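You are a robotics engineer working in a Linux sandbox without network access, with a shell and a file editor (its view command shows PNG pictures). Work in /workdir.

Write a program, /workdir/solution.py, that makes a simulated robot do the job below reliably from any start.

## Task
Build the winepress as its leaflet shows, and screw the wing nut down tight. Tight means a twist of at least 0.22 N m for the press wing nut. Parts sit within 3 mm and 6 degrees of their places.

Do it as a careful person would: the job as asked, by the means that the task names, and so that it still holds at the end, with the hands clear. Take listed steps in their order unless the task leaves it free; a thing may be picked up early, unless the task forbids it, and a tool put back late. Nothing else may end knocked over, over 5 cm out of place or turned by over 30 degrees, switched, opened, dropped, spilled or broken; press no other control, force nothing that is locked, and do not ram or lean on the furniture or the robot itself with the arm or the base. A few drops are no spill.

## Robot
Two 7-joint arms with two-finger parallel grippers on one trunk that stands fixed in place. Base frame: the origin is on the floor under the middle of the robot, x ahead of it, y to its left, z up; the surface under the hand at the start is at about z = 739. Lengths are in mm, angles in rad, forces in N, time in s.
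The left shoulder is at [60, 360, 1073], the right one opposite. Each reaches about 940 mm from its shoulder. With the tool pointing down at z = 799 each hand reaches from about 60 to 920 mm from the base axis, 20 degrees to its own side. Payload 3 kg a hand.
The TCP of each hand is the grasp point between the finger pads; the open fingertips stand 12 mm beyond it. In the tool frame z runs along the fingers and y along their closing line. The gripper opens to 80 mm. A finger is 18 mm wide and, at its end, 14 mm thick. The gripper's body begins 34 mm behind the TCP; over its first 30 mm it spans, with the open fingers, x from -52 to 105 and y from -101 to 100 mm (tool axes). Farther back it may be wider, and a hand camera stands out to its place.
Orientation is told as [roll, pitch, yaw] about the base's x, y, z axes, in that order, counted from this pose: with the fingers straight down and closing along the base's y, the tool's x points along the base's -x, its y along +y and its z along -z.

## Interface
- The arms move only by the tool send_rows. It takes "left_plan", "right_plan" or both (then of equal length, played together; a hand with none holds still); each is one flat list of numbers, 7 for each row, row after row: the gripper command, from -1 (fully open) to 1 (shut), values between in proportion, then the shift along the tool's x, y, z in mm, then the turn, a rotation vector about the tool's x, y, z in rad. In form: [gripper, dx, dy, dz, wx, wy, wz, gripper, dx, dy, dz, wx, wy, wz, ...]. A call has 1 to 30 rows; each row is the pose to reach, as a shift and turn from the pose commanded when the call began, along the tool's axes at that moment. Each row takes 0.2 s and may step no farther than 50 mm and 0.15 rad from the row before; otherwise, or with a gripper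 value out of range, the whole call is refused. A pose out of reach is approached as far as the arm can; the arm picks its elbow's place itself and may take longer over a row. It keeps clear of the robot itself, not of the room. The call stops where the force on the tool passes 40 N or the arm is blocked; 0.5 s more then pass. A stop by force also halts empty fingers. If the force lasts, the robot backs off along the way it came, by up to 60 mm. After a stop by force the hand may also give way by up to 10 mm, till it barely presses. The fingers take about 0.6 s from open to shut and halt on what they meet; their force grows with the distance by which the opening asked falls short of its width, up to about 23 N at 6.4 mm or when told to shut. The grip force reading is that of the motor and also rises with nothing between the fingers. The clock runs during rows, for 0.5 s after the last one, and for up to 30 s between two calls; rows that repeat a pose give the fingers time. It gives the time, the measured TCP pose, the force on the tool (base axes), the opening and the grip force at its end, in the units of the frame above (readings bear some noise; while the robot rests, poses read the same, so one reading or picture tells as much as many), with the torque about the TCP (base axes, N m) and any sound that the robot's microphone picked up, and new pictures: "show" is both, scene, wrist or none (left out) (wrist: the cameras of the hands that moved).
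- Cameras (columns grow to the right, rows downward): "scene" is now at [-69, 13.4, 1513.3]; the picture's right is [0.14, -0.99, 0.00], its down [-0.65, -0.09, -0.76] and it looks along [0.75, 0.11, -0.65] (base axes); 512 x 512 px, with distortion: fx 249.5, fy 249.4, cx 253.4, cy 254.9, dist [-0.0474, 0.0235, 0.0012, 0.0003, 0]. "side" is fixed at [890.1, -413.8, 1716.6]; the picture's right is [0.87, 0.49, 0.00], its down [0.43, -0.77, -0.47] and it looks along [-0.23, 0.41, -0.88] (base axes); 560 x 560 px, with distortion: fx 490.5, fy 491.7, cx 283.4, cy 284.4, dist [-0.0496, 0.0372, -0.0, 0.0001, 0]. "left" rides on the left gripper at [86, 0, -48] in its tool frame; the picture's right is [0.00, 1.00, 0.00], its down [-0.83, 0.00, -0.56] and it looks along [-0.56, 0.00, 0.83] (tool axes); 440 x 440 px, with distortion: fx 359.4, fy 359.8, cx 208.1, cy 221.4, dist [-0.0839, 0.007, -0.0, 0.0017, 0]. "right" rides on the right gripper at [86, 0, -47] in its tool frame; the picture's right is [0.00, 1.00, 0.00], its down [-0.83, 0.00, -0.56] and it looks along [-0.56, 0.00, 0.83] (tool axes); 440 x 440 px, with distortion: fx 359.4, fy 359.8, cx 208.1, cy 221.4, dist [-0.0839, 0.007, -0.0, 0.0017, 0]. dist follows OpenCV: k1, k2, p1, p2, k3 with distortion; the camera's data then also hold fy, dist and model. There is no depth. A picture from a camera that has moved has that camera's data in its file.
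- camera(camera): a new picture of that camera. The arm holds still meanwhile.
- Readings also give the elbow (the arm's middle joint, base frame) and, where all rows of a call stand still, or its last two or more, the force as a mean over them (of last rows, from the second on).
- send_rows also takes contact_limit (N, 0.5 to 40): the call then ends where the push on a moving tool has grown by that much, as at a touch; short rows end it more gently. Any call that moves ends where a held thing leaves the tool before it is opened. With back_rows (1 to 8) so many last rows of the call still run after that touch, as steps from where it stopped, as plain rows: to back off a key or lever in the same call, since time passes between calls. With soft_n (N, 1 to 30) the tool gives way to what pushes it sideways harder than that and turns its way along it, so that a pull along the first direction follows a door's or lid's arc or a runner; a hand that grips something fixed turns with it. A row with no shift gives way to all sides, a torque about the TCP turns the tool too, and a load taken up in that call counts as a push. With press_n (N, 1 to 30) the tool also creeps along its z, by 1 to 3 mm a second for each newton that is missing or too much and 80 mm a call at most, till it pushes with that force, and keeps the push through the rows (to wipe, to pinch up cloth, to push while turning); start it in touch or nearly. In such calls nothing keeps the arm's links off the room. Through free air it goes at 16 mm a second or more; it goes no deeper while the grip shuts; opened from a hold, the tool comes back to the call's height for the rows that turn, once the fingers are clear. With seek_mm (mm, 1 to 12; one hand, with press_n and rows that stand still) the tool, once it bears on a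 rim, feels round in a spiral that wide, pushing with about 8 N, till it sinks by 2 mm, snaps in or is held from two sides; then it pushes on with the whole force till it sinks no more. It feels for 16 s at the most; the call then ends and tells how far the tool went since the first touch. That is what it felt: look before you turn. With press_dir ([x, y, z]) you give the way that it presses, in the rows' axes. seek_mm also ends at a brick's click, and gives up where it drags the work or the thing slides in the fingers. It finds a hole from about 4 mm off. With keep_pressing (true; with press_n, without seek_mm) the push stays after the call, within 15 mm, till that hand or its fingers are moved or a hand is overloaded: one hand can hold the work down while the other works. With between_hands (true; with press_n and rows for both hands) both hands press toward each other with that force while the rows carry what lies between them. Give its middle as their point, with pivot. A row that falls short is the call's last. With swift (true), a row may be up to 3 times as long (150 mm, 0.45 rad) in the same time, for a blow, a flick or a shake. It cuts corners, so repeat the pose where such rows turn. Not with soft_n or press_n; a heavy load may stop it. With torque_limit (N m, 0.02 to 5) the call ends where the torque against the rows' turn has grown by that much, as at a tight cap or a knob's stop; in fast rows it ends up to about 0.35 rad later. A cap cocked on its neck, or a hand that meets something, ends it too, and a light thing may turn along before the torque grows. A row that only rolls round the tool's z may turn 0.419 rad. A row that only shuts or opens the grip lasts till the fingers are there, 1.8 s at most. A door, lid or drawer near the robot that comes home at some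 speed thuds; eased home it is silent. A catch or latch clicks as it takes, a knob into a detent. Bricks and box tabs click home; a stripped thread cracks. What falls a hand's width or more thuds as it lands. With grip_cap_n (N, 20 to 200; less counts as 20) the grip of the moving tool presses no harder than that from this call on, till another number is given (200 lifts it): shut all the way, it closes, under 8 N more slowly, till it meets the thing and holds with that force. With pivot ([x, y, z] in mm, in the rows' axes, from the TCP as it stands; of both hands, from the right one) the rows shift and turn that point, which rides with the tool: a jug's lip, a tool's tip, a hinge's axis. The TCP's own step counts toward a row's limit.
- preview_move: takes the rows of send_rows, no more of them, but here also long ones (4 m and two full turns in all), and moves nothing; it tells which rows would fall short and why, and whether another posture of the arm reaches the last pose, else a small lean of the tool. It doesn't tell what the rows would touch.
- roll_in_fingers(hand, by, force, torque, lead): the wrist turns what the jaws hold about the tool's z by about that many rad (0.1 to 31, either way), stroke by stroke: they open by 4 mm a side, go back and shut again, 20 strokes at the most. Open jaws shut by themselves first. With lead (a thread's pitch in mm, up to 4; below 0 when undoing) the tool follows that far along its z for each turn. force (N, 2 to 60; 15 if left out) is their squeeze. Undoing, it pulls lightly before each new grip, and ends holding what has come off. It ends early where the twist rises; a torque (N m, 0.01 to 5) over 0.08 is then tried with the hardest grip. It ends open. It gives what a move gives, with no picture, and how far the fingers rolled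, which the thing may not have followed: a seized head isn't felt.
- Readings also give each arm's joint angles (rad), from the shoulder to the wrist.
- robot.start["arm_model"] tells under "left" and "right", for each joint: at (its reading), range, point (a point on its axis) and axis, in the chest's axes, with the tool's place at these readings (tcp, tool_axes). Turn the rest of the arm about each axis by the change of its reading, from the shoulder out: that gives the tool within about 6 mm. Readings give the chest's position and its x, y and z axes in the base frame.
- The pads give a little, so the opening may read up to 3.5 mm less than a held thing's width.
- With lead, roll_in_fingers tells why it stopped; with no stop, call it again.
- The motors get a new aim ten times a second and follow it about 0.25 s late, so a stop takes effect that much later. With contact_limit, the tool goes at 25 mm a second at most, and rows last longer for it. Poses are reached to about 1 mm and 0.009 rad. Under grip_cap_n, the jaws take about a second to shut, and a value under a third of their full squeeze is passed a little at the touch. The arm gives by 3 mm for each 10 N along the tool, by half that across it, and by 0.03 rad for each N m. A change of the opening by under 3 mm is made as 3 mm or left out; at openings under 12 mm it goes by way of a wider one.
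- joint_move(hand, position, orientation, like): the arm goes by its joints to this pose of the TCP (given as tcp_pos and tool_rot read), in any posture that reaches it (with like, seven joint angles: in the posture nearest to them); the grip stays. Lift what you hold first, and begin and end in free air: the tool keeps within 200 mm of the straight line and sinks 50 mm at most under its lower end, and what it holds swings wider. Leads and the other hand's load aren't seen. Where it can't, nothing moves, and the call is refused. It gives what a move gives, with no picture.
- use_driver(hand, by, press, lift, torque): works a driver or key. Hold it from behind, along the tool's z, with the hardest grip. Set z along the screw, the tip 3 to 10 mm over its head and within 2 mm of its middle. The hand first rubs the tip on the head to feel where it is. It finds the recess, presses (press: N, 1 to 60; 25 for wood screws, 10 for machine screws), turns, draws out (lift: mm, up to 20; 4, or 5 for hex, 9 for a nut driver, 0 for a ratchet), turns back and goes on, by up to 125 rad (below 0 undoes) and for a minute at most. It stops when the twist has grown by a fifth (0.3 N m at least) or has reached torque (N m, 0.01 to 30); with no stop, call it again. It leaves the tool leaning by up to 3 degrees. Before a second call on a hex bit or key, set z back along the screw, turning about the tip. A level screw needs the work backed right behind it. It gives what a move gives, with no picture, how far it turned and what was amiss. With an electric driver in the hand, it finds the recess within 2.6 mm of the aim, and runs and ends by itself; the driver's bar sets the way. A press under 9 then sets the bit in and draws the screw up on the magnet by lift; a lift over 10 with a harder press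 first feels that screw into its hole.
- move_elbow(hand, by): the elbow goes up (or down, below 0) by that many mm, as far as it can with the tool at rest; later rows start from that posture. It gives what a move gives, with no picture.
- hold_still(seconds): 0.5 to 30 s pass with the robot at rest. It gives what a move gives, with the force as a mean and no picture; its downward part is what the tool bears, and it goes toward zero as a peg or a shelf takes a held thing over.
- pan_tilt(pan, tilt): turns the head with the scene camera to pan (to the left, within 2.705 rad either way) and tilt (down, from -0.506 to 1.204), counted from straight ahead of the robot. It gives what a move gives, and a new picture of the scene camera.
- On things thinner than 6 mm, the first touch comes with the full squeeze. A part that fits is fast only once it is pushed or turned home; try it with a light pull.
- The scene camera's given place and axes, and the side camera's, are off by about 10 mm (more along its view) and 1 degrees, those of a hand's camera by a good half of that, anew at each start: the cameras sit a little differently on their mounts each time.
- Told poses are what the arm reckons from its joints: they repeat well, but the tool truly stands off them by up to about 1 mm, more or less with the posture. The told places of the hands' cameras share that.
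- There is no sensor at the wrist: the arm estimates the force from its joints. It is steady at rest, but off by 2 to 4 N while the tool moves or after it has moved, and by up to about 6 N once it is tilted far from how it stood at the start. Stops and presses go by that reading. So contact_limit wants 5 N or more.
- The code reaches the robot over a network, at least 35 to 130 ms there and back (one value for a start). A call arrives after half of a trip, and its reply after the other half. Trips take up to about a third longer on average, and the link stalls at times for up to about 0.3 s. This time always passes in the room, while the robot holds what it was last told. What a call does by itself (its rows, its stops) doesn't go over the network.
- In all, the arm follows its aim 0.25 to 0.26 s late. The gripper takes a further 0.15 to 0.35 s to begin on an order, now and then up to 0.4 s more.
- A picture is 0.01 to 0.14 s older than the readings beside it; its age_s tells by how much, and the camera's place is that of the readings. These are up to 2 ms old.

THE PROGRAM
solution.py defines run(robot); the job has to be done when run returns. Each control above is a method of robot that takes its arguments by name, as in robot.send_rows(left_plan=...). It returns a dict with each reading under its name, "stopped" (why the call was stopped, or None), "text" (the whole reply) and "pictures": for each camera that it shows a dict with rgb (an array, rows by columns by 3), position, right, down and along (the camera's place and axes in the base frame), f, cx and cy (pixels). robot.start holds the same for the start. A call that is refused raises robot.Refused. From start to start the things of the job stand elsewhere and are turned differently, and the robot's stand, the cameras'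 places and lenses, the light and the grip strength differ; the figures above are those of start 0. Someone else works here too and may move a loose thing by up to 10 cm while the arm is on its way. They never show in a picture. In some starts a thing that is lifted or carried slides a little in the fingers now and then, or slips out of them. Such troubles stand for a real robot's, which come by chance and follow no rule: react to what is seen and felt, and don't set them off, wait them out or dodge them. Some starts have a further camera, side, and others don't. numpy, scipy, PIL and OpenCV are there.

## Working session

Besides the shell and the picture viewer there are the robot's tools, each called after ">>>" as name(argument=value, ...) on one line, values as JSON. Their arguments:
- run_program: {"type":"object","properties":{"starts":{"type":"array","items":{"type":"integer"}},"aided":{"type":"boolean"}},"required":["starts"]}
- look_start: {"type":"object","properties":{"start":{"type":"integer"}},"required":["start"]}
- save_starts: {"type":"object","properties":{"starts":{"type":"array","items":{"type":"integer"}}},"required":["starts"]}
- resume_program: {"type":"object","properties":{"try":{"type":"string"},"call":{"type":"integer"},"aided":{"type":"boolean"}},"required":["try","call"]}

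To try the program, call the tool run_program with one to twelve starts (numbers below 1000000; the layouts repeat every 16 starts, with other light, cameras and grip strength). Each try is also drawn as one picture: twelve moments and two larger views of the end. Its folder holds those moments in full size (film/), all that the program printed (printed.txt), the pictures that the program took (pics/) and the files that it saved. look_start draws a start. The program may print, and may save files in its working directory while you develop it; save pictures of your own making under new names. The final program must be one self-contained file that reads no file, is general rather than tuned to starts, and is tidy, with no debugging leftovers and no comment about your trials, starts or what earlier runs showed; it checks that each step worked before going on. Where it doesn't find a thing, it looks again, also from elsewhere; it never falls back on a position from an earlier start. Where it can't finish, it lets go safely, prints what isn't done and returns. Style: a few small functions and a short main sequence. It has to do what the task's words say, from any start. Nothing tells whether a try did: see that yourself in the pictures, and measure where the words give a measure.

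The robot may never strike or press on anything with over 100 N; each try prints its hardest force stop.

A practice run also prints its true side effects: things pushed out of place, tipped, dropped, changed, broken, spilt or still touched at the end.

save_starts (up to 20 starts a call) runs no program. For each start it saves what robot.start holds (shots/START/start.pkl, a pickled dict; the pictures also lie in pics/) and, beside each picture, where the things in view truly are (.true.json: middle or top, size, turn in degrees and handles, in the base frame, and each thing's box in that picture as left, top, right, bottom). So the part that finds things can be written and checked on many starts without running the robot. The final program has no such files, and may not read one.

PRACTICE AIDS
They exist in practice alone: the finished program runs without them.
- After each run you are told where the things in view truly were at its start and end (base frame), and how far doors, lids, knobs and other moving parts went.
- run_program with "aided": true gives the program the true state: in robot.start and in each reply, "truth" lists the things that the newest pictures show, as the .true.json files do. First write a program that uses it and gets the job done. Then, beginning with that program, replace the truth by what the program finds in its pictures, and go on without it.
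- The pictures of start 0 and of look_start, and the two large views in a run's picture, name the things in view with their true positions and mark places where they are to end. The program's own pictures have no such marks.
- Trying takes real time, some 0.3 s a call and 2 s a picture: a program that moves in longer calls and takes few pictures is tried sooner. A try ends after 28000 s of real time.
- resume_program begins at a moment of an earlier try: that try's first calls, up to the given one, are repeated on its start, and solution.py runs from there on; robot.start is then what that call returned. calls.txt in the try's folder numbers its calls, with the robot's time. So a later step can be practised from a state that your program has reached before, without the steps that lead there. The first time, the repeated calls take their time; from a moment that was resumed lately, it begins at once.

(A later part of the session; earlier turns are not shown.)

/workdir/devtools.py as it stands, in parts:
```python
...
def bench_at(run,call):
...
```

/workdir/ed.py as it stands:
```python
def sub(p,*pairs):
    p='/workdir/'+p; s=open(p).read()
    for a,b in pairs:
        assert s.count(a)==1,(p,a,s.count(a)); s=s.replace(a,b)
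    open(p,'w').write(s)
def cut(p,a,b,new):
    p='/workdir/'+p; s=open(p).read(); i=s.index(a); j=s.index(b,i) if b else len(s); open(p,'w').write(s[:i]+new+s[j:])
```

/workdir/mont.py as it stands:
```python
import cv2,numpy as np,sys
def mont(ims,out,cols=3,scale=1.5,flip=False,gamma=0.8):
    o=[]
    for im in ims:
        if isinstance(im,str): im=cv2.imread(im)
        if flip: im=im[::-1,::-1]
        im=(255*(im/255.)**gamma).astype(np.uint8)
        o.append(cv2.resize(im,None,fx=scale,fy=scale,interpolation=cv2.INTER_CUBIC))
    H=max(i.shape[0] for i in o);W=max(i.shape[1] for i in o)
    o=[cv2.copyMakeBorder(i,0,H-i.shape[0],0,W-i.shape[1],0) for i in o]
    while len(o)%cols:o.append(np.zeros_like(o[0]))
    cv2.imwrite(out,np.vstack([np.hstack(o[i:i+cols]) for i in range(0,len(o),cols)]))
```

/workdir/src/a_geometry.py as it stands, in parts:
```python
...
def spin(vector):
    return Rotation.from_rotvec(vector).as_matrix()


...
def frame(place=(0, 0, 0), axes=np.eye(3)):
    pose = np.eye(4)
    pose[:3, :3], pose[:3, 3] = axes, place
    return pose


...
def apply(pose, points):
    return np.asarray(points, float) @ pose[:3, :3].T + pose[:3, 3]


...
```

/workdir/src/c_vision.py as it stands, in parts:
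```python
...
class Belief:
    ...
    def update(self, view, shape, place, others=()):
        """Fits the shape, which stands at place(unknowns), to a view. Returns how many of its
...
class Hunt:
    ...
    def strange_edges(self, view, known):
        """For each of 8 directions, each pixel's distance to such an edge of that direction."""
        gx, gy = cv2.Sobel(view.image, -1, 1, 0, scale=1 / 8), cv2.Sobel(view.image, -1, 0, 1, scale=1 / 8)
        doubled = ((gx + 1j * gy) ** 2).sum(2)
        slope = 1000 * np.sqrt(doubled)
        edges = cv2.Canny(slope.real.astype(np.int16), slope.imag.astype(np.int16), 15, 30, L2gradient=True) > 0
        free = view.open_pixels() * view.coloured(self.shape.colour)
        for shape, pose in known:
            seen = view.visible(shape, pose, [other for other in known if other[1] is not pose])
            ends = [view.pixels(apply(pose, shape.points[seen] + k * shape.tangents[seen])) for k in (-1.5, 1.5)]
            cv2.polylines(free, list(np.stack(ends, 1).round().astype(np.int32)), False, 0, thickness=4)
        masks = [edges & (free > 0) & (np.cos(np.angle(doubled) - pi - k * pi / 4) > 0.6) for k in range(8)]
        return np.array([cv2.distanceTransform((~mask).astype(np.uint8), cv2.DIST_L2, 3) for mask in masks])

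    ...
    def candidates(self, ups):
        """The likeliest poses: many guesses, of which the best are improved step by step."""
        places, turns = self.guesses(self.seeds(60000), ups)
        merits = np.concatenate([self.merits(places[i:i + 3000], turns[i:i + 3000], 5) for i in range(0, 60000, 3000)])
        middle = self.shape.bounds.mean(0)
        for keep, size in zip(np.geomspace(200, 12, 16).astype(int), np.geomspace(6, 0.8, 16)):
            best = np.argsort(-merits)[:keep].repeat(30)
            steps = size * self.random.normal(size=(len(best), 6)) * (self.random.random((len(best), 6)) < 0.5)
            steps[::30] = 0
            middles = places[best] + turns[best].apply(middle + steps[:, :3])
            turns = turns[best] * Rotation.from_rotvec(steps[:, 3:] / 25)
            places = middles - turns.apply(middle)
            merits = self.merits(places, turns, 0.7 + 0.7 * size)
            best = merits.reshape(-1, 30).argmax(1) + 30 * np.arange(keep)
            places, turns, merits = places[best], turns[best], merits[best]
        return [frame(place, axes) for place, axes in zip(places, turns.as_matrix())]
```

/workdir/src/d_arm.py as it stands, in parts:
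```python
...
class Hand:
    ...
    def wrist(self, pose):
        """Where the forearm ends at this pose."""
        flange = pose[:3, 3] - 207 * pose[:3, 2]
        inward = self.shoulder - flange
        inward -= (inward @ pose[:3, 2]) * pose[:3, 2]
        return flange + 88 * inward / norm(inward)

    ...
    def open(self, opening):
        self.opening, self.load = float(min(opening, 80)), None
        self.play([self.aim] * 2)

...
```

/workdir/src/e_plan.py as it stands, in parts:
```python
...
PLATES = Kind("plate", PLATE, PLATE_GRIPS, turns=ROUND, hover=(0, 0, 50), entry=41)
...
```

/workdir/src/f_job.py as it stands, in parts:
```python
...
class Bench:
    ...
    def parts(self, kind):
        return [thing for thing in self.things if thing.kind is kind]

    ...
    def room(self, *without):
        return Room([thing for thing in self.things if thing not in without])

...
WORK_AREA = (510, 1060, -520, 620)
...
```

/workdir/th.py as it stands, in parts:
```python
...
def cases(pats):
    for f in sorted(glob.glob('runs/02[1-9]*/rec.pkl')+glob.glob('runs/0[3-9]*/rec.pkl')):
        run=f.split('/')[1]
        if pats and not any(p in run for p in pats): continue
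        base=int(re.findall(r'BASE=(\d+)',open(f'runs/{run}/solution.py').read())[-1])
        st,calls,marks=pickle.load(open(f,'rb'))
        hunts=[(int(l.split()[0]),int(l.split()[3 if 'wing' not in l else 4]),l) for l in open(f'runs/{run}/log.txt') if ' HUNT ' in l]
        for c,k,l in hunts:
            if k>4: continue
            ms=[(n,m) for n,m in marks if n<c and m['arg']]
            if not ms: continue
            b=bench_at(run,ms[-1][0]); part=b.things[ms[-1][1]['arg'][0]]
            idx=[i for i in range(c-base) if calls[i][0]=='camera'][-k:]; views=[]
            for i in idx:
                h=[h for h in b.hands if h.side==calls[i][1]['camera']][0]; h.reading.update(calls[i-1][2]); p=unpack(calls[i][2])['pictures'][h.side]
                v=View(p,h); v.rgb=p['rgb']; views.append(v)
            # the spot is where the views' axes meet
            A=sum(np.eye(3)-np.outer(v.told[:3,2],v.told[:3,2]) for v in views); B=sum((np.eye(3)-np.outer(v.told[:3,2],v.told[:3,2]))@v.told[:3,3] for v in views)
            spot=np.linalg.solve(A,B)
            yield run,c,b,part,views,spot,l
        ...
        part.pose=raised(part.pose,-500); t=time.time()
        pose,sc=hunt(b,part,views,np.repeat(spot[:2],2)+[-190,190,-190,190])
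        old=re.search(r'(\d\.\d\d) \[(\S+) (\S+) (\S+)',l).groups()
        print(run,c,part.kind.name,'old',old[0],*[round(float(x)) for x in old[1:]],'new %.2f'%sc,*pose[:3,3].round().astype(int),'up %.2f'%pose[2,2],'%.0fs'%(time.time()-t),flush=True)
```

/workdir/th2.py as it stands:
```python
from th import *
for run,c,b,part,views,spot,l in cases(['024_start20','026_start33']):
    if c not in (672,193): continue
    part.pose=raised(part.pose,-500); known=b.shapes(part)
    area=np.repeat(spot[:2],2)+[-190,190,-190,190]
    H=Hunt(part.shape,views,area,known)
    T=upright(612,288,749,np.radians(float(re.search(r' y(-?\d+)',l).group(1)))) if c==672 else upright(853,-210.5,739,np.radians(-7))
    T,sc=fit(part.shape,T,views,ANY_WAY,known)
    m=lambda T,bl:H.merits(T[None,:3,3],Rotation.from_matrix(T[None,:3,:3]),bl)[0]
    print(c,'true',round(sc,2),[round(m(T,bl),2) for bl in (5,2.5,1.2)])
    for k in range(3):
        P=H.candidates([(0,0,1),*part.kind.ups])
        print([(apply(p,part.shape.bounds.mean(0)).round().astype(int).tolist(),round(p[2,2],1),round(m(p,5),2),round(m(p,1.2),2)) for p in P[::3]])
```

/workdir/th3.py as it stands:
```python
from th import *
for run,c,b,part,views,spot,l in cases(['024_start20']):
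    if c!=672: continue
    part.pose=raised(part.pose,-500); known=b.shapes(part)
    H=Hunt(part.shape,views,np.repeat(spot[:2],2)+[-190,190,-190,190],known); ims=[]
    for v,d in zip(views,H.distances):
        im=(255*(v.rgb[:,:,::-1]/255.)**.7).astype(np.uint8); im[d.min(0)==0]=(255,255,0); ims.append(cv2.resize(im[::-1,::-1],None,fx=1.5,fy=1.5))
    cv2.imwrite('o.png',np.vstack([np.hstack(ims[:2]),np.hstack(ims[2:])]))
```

View /workdir/o.png

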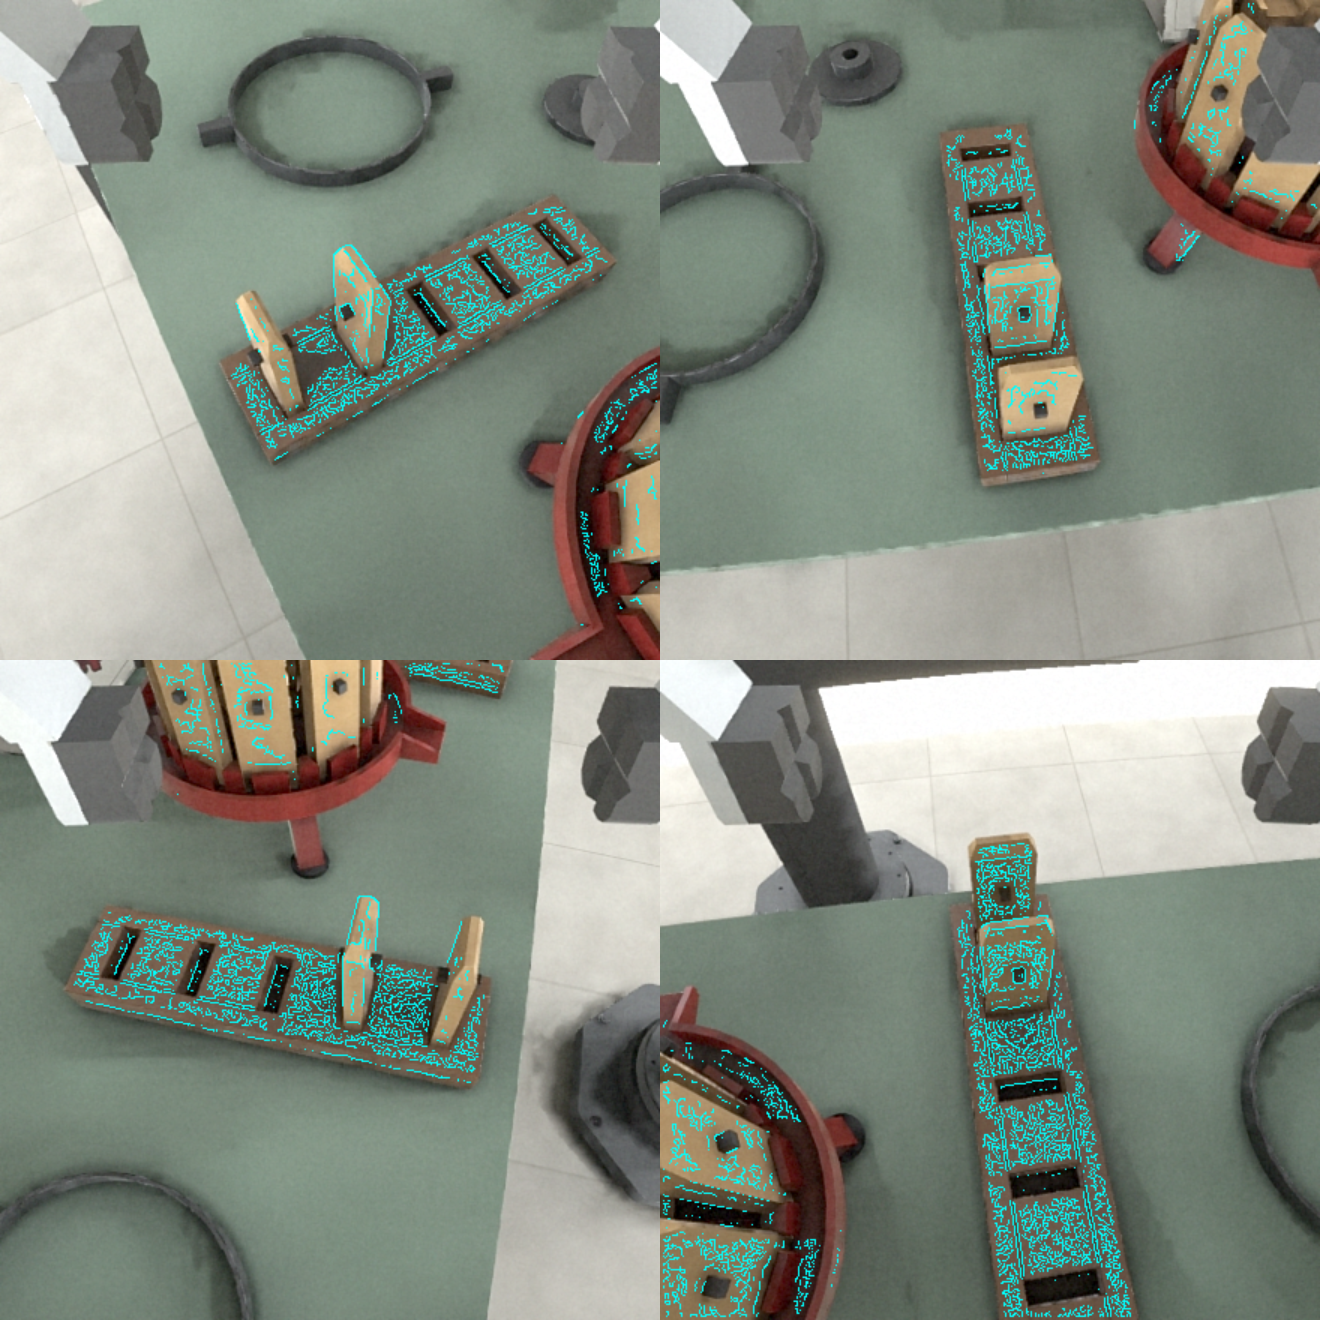

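```bash
cd /workdir && python - <<'E'
from ed import sub
sub('src/c_vision.py',
("""        gx, gy = cv2.Sobel(view.image, -1, 1, 0, scale=1 / 8), cv2.Sobel(view.image, -1, 0, 1, scale=1 / 8)
        doubled = ((gx + 1j * gy) ** 2).sum(2)
        slope = 1000 * np.sqrt(doubled)
        edges = cv2.Canny(slope.real.astype(np.int16), slope.imag.astype(np.int16), 15, 30, L2gradient=True) > 0
""","""        smooth = cv2.GaussianBlur(view.image, (0, 0), 0.7)
        doubled = ((cv2.Sobel(smooth, -1, 1, 0) + 1j * cv2.Sobel(smooth, -1, 0, 1)) ** 2).sum(2)
        slope = 125 * np.sqrt(doubled)
        grain = cv2.medianBlur(np.clip(abs(slope), 0, 255).astype(np.uint8), 25)
        slope *= 10 / np.clip(grain, 6, 18)
        edges = cv2.Canny(slope.real.astype(np.int16), slope.imag.astype(np.int16), 24, 40, L2gradient=True) > 0
"""))
E
python th3.py; python th2.py | sed 's/np.float64//g'
```

```text
672 true 0.86 [(0.71), (0.59), (0.45)]
[([613, 288, 798], (1.0), (0.72), (0.48)), ([613, 288, 798], (1.0), (0.72), (0.47)), ([613, 288, 798], (1.0), (0.72), (0.47)), ([612, 288, 799], (1.0), (0.72), (0.46))]
[([612, 288, 798], (1.0), (0.72), (0.48)), ([612, 288, 799], (1.0), (0.72), (0.47)), ([613, 288, 798], (1.0), (0.72), (0.47)), ([612, 289, 798], (1.0), (0.71), (0.46))]
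[([613, 288, 798], (1.0), (0.72), (0.47)), ([613, 288, 798], (1.0), (0.72), (0.47)), ([613, 288, 798], (1.0), (0.72), (0.46)), ([612, 289, 798], (1.0), (0.71), (0.46))]
193 true 0.85 [(0.87), (0.8), (0.7)]
[([853, -211, 754], (1.0), (0.87), (0.7)), ([853, -210, 754], (1.0), (0.87), (0.69)), ([853, -211, 754], (1.0), (0.88), (0.69)), ([853, -211, 754], (1.0), (0.87), (0.68))]
[([853, -210, 754], (1.0), (0.87), (0.7)), ([853, -210, 754], (1.0), (0.87), (0.68)), ([853, -210, 754], (1.0), (0.87), (0.68)), ([852, -211, 755], (1.0), (0.87), (0.68))]
[([853, -210, 754], (1.0), (0.88), (0.7)), ([853, -210, 754], (1.0), (0.88), (0.7)), ([853, -211, 754], (1.0), (0.87), (0.68)), ([853, -211, 754], (1.0), (0.88), (0.69))]
```

View /workdir/o.png

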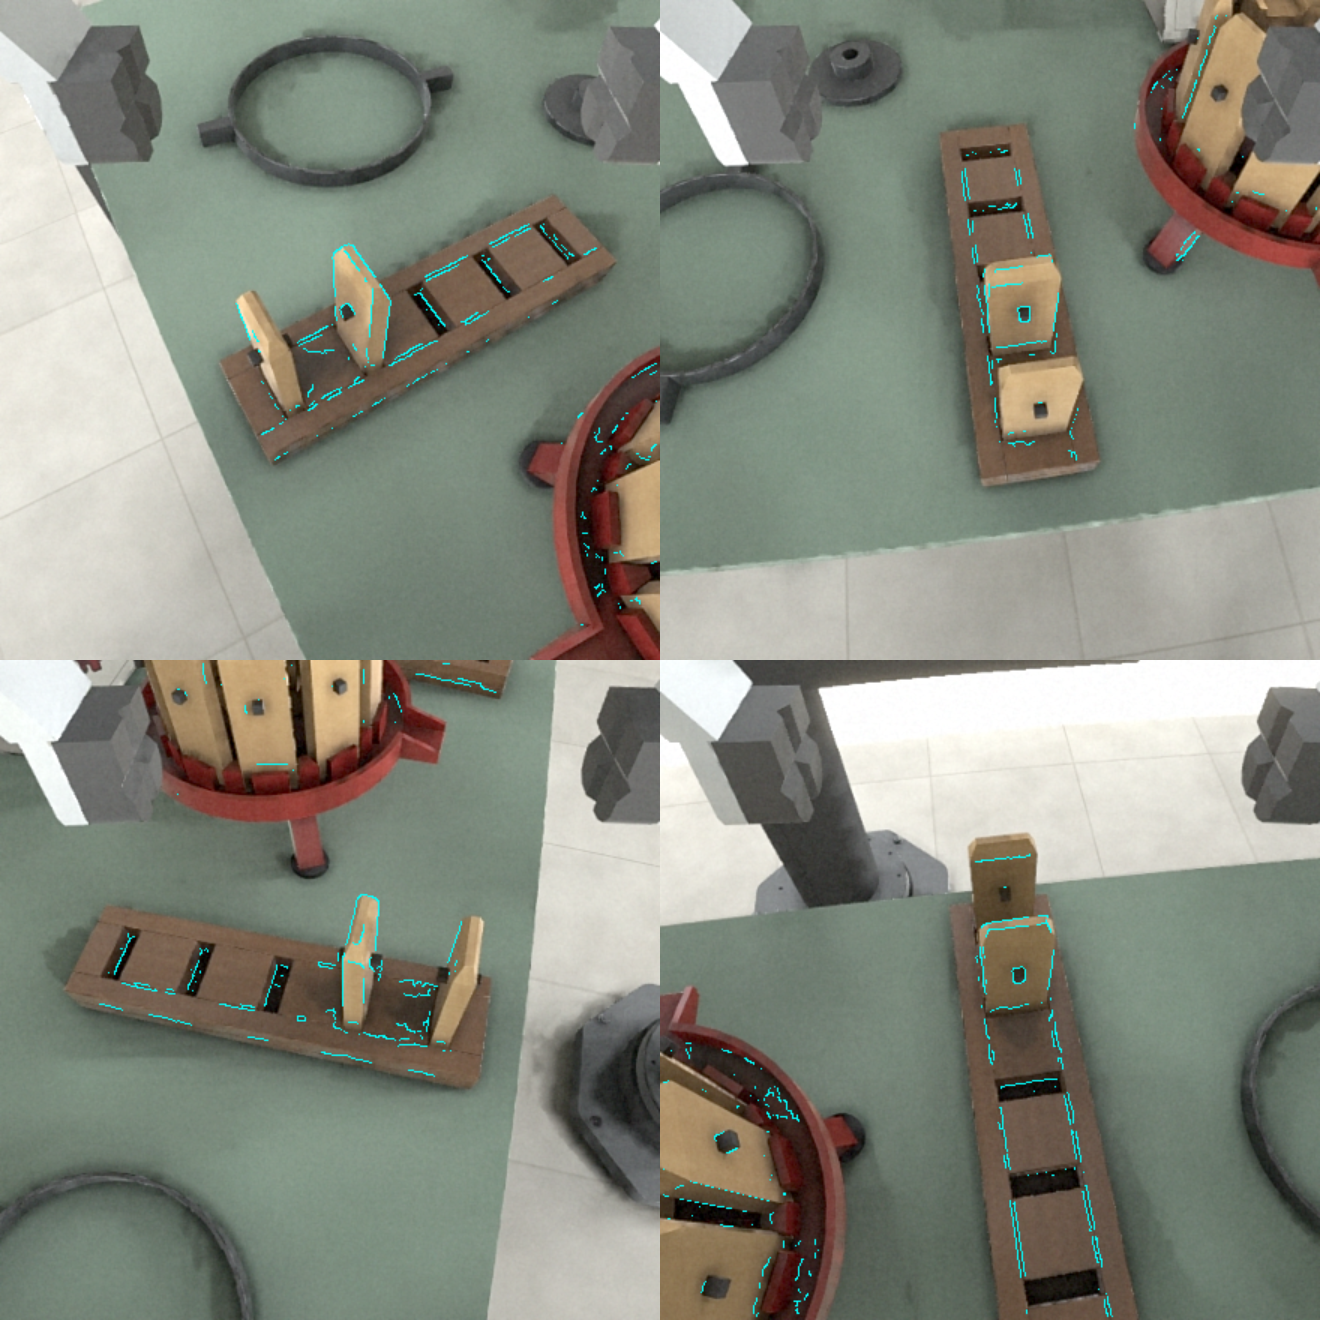

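```bash
cd /workdir && python - <<'E'
from ed import sub
sub('src/c_vision.py',
("""        return [frame(place, axes) for place, axes in zip(places, turns.as_matrix())]
""","""        poses = [frame(places[i], turns[i].as_matrix()) for i in np.argsort(-merits)]
        return poses + [poses[0] @ frame(middle, spin(pi * axis)) @ frame(-middle) for axis in np.eye(3)]
"""),
("""        \"\"\"The likeliest poses: many guesses, of which the best are improved step by step.\"\"\"""",
"""        \"\"\"The likeliest poses, and the very best turned over. They come from many guesses, of which
        the better ones are improved step by step.\"\"\""""))
sub('th.py',("            if k>4: continue\n",""),("np.repeat(spot[:2],2)+[-190,190,-190,190])\n        old","np.repeat(spot[:2],2)+[-190,190,-190,190] if len(views)<5 else WORK_AREA)\n        old"),("part.kind.name,'old'","part.kind.name,len(views),'old'"))
E
(python th.py 021 024 025 > h1.txt 2>&1 &  python th.py 026 > h2.txt 2>&1; wait); cat h1.txt h2.txt
```

```text
021_start19 542 stave 4 old 0.85 706 -101 752 new 0.85 706 -101 752 up 1.00 18s
024_start20 392 stave 4 old 0.75 730 -93 749 new 0.77 730 -93 749 up 1.00 17s
024_start20 672 stave 4 old 0.87 612 288 749 new 0.86 613 288 749 up 1.00 16s
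024_start21 118 board 4 old 0.86 613 -194 739 new 0.86 613 -194 739 up 1.00 20s
024_start21 523 stave 4 old 0.71 824 275 749 new 0.69 824 275 749 up 1.00 19s
024_start21 982 wing nut 4 old 0.39 725 1 794 new 0.37 725 -1 796 up 0.03 17s
024_start21 1073 wing nut 16 old 0.79 544 -309 761 new 0.83 544 -309 761 up -1.00 51s
024_start21 1097 wing nut 4 old 0.85 545 -309 760 new 0.85 545 -309 760 up -1.00 14s
024_start23 118 board 4 old 0.89 587 -201 739 new 0.89 587 -201 739 up 1.00 16s
024_start23 529 stave 4 old 0.87 757 -62 750 new 0.85 757 -62 749 up 1.00 21s
024_start24 198 block 4 old 0.91 594 -16 739 new 0.91 594 -16 739 up 1.00 20s
024_start24 769 plate 4 old 0.84 865 457 739 new 0.85 865 457 739 up 1.00 19s
024_start24 810 plate 4 old 0.86 864 451 739 new 0.86 864 451 739 up 1.00 18s
024_start27 90 board 4 old 0.89 658 -236 738 new 0.89 658 -237 738 up 1.00 21s
024_start27 371 block 4 old 0.87 630 -240 738 new 0.87 630 -240 738 up 1.00 16s
024_start27 759 stave 4 old 0.84 533 292 742 new 0.84 533 292 742 up 0.11 16s
026_start29 221 block 4 old 0.89 800 -443 739 new 0.88 800 -443 739 up 1.00 16s
026_start29 521 stave 4 old 0.77 739 255 748 new 0.75 739 255 748 up 1.00 17s
026_start31 758 hoop 4 old 0.73 689 509 739 new 0.73 689 509 754 up -1.00 21s
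026_start31 801 hoop 4 old 0.64 688 508 738 new 0.65 688 509 754 up -1.00 21s
026_start31 848 hoop 4 old 0.71 690 149 864 new 0.71 698 143 851 up 0.79 23s
026_start32 607 stave 4 old 0.75 747 256 750 new 0.75 747 256 750 up 1.00 20s
026_start32 855 plate 2 old 0.81 870 449 740 new 0.82 870 449 740 up 1.00 9s
026_start33 193 block 4 old 0.00 797 -221 239 new 0.86 853 -210 739 up 1.00 17s
026_start33 284 block 16 old 0.79 852 -210 740 new 0.80 852 -210 740 up 1.00 62s
026_start33 308 block 4 old 0.60 853 -210 767 new 0.85 853 -211 739 up 1.00 20s
026_start33 525 block 4 old 0.84 592 -220 769 new 0.85 592 -220 769 up -1.00 17s
026_start34 159 block 4 old 0.92 757 -396 739 new 0.92 757 -396 739 up 1.00 18s
026_start34 315 block 4 old 0.00 831 -168 252 new 0.88 833 -169 739 up 1.00 17s
026_start34 406 block 16 old 0.00 831 -168 252 new 0.81 833 -169 740 up 1.00 49s
026_start34 430 block 4 old 0.90 833 -169 739 new 0.90 833 -169 739 up 1.00 10s
026_start34 470 block 4 old 0.00 832 -169 254 new 0.90 834 -169 739 up 1.00 12s
026_start34 561 block 16 old 0.40 698 325 780 new 0.84 833 -169 740 up 1.00 39s
026_start34 582 block 4 old 0.00 832 -169 254 new 0.50 668 162 953 up 0.15 8s
026_start41 317 block 4 old 0.82 589 -257 738 new 0.81 589 -257 739 up 1.00 11s
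026_start41 846 plate 4 old 0.87 822 368 740 new 0.86 822 368 740 up 1.00 13s
```

```bash
cd /workdir && cat > fk.py <<'E'
from devtools import *
def chain_(st,side,q):
    m=st['arm_model'][side]; T=np.eye(4); out=[]
    J=m['joints'] if isinstance(m,dict) and 'joints' in m else m
    for j,a in zip(J,q):
        p,ax=np.array(j['point'],float),np.array(j['axis'],float)
        out.append((apply(T,p)+st['chest position'],T[:3,:3]@ax))
        T=T@frame(p,spin(ax*(a-j['at'])))@frame(-p)
    return out
if __name__=='__main__':
    st,calls,marks=pickle.load(open('runs/026_start46/rec.pkl','rb'))
    print(str(st['arm_model']['left'])[:300])
    b=bench_at('026_start46',793); h=b.hands[0]; room=b.room(b.parts(PLATES)[0])
    for c in (797,799,800,805):
        r=calls[c-1][2]; h.reading.update(r); C=chain_(st,'left',r['left_joint angles'])
        W,ax=C[5]; print(c,W.round(),ax.round(2),'est',h.wrist(h.pose).round())
        d=room.cloud-W; s=d@ax; rad=norm(d-s[:,None]*ax,axis=1)
        for lim in (50,60,70): k=rad<lim; print('   r<',lim,np.sort(s[k])[[0,-1]].round() if k.any() else None)
    r=calls[834][2]; r=calls[840][2]; C=chain_(st,'right',r['right_joint angles']); print(C[5])
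E
python fk.py
```

```text
{'at': [0.09634, -0.18117, 0.06301, 2.27713, 0.01309, 1.0451, 0.15132], 'range': [[-2.86234, 2.86234], [-1.72788, 1.72788], [-2.86234, 2.86234], [0.10472, 3.03687], [-2.86234, 2.86234], [-0.57596, 3.12414], [-3.64774, 2.07694]], 'point': [[60.0, 360.0, 0.0], [60.0, 360.0, 0.0], [3.3, 365.5, 310.8], Traceback (most recent call last):
  File "/workdir/fk.py", line 15, in <module>
    r=calls[c-1][2]; h.reading.update(r); C=chain_(st,'left',r['left_joint angles'])
                                            ~~~~~~^^^^^^^^^^^^^^^^^^^^^^^^^^^^^^^^^^
  File "/workdir/fk.py", line 6, in chain_
    p,ax=np.array(j['point'],float),np.array(j['axis'],float)
                  ~^^^^^^^^^
TypeError: string indices must be integers, not 'str'
```

```bash
cd /workdir && ls runs/026_start46/film | head -20; ls start0/pics; cat t4.py
```

```text
00_0s.png
01_49s.png
02_99s.png
03_156s.png
04_240s.png
05_368s.png
06_522s.png
07_715s.png
08_881s.png
09_1091s.png
10_1276s.png
11_1524s.png
000_left.json
000_left.png
000_right.json
000_right.png
000_scene.json
000_scene.png
000_side.json
000_side.png
import os; os.environ['OMP_NUM_THREADS']='1'; os.environ['OPENBLAS_NUM_THREADS']='1'
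from devtools import *
# offline planning on all layouts, from the truth plus guessed extras
def world(s,rng):
    st=pickle.load(open(f'shots/{s}/start.pkl','rb'))
    class R: start=st
    b=Bench(R); b.press=Thing(PRESS,upright(720,100,TABLE)); b.things=[b.press]; tr=truth(s)
    sv=sorted([t for t in tr if 'stave' in t['name']],key=lambda t:(t['centre'][1]>100,t['centre'][0]))
    for t in (sv[2],sv[7]):
        T=upright(*t['centre'][:2],TABLE,np.radians(t['yaw'])); b.things+=[Thing(RACK,T)]+[Thing(STAVE,T@q,STAVES) for q in SLOTS]
    for t in tr:
        T=upright(*t['centre'][:2],TABLE,np.radians(t['yaw']))
        if 'hoop' in t['name']: b.things.append(Thing(HOOP,T,HOOPS))
        if 'board' in t['name']: b.things.append(Thing(BOARD,T@upright(0,-29.5),BOARDS))
        if 'block' in t['name']: b.things.append(Thing(BLOCK,T,BLOCKS))
    b.things+=[Thing(BLOCK,upright(rng.uniform(750,870),-350,TABLE,rng.uniform(-.3,.3)),BLOCKS),Thing(PLATE,upright(rng.uniform(880,940),rng.uniform(400,450),TABLE),PLATES),Thing(NUT,upright(630,-360,TABLE),NUTS)]
    far=max(apply(t.pose,t.shape.cloud)[:,0].max() for t in b.things if t.pose[1,3]<0)
    b.things.append(Thing(LEAFLET,upright(max(900,far+15),-120,TABLE)))
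    return b
def go(b,steps=STEPS):
    out=[]; done=[]
    for kind,seats in steps:
        seats=[b.press.pose@q for q in seats]
        for p in b.parts(kind):
            k=[i for i,q in enumerate(seats) if sits(p,q)]
            if k: seats.pop(k[0]); done.append(p)
        n=0
        while seats:
            m=plan(b,[p for p in b.parts(kind) if p not in done],seats); n+=1
            if m is None or n>16: out.append('FAIL '+kind.name+str([p.pose[:2,3].round() for p in b.parts(kind) if p not in done])); return out
            k=[i for i,q in enumerate(seats) if norm(q[:3,3]-m.goal[:3,3])<.1]
            tilt=np.arcsin(m.grip.pose[2,0]); ang=np.degrees(np.arctan2(m.goal[1,3]-100,m.goal[0,3]-720))
            out.append(f"{kind.name[:2]}{m.hand.side[0].upper()}"+(f"{m.grip.width:.0f}" if m.grip.width!=kind.grips[0].width else '')+(f"/{tilt:.1f}" if abs(tilt)>.45 else '')+('' if k else f'>{m.goal[:2,3].round().astype(int)}'))
            m.part.pose=m.goal
            if k: seats.pop(k[0]); done.append(m.part)
    return out
if __name__=='__main__':
  for s in map(int,sys.argv[1:]):
    t0=time.time(); print(s,*go(world(s,np.random.default_rng(s))),round(time.time()-t0),flush=True)
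```

```bash
cd /workdir && python - <<'E'
from ed import sub
sub('fk.py',("""    J=m['joints'] if isinstance(m,dict) and 'joints' in m else m
""","""    J=[{k:m[k][i] for k in('at','point','axis')} for i in range(7)]
"""),("    print(str(st['arm_model']['left'])[:300])\n",""))
E
python fk.py; python - <<'E'
import cv2,numpy as np
a=[cv2.imread(f'runs/026_start46/film/{n}.png') for n in('06_522s','07_715s','05_368s','02_99s')]
print(a[0].shape); cv2.imwrite('o.png',np.vstack([np.hstack([cv2.resize(i[40:330,:400] if k<2 else i[40:330,112:],None,fx=2,fy=2) for k,i in list(enumerate(a))[j:j+2]]) for j in(0,2)]))
E
```

```text
797 [741. 299. 959.] [-0.1   0.99  0.04] est [742. 318. 960.]
   r< 50 [-199. -196.]
   r< 60 [-267. -134.]
   r< 70 [-272. -125.]
799 [740. 301. 932.] [-0.09  1.    0.04] est [741. 319. 933.]
   r< 50 [-280. -125.]
   r< 60 [-307.  -96.]
   r< 70 [-308.  -95.]
800 [742. 304. 910.] [-0.07  1.    0.05] est [741. 320. 912.]
   r< 50 [-310.  -97.]
   r< 60 [-310.  -97.]
   r< 70 [-310.  -97.]
805 [740. 303. 903.] [-0.07  1.    0.06] est [741. 319. 905.]
   r< 50 [-309.  -97.]
   r< 60 [-309.  -97.]
   r< 70 [-309.  -97.]
(array([ 468.05 , -341.742,  946.03 ]), array([-0.111,  0.993,  0.032]))
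(400, 640, 3)Traceback (most recent call last):
  File "<stdin>", line 3, in <module>
    return _nx.concatenate(arrs, 0, dtype=dtype, casting=casting)
           ~~~~~~~~~~~~~~~^^^^^^^^^^^^^^^^^^^^^^^^^^^^^^^^^^^^^^^
ValueError: all the input array dimensions except for the concatenation axis must match exactly, but along dimension 1, the array at index 0 has size 1600 and the array at index 1 has size 2112
```

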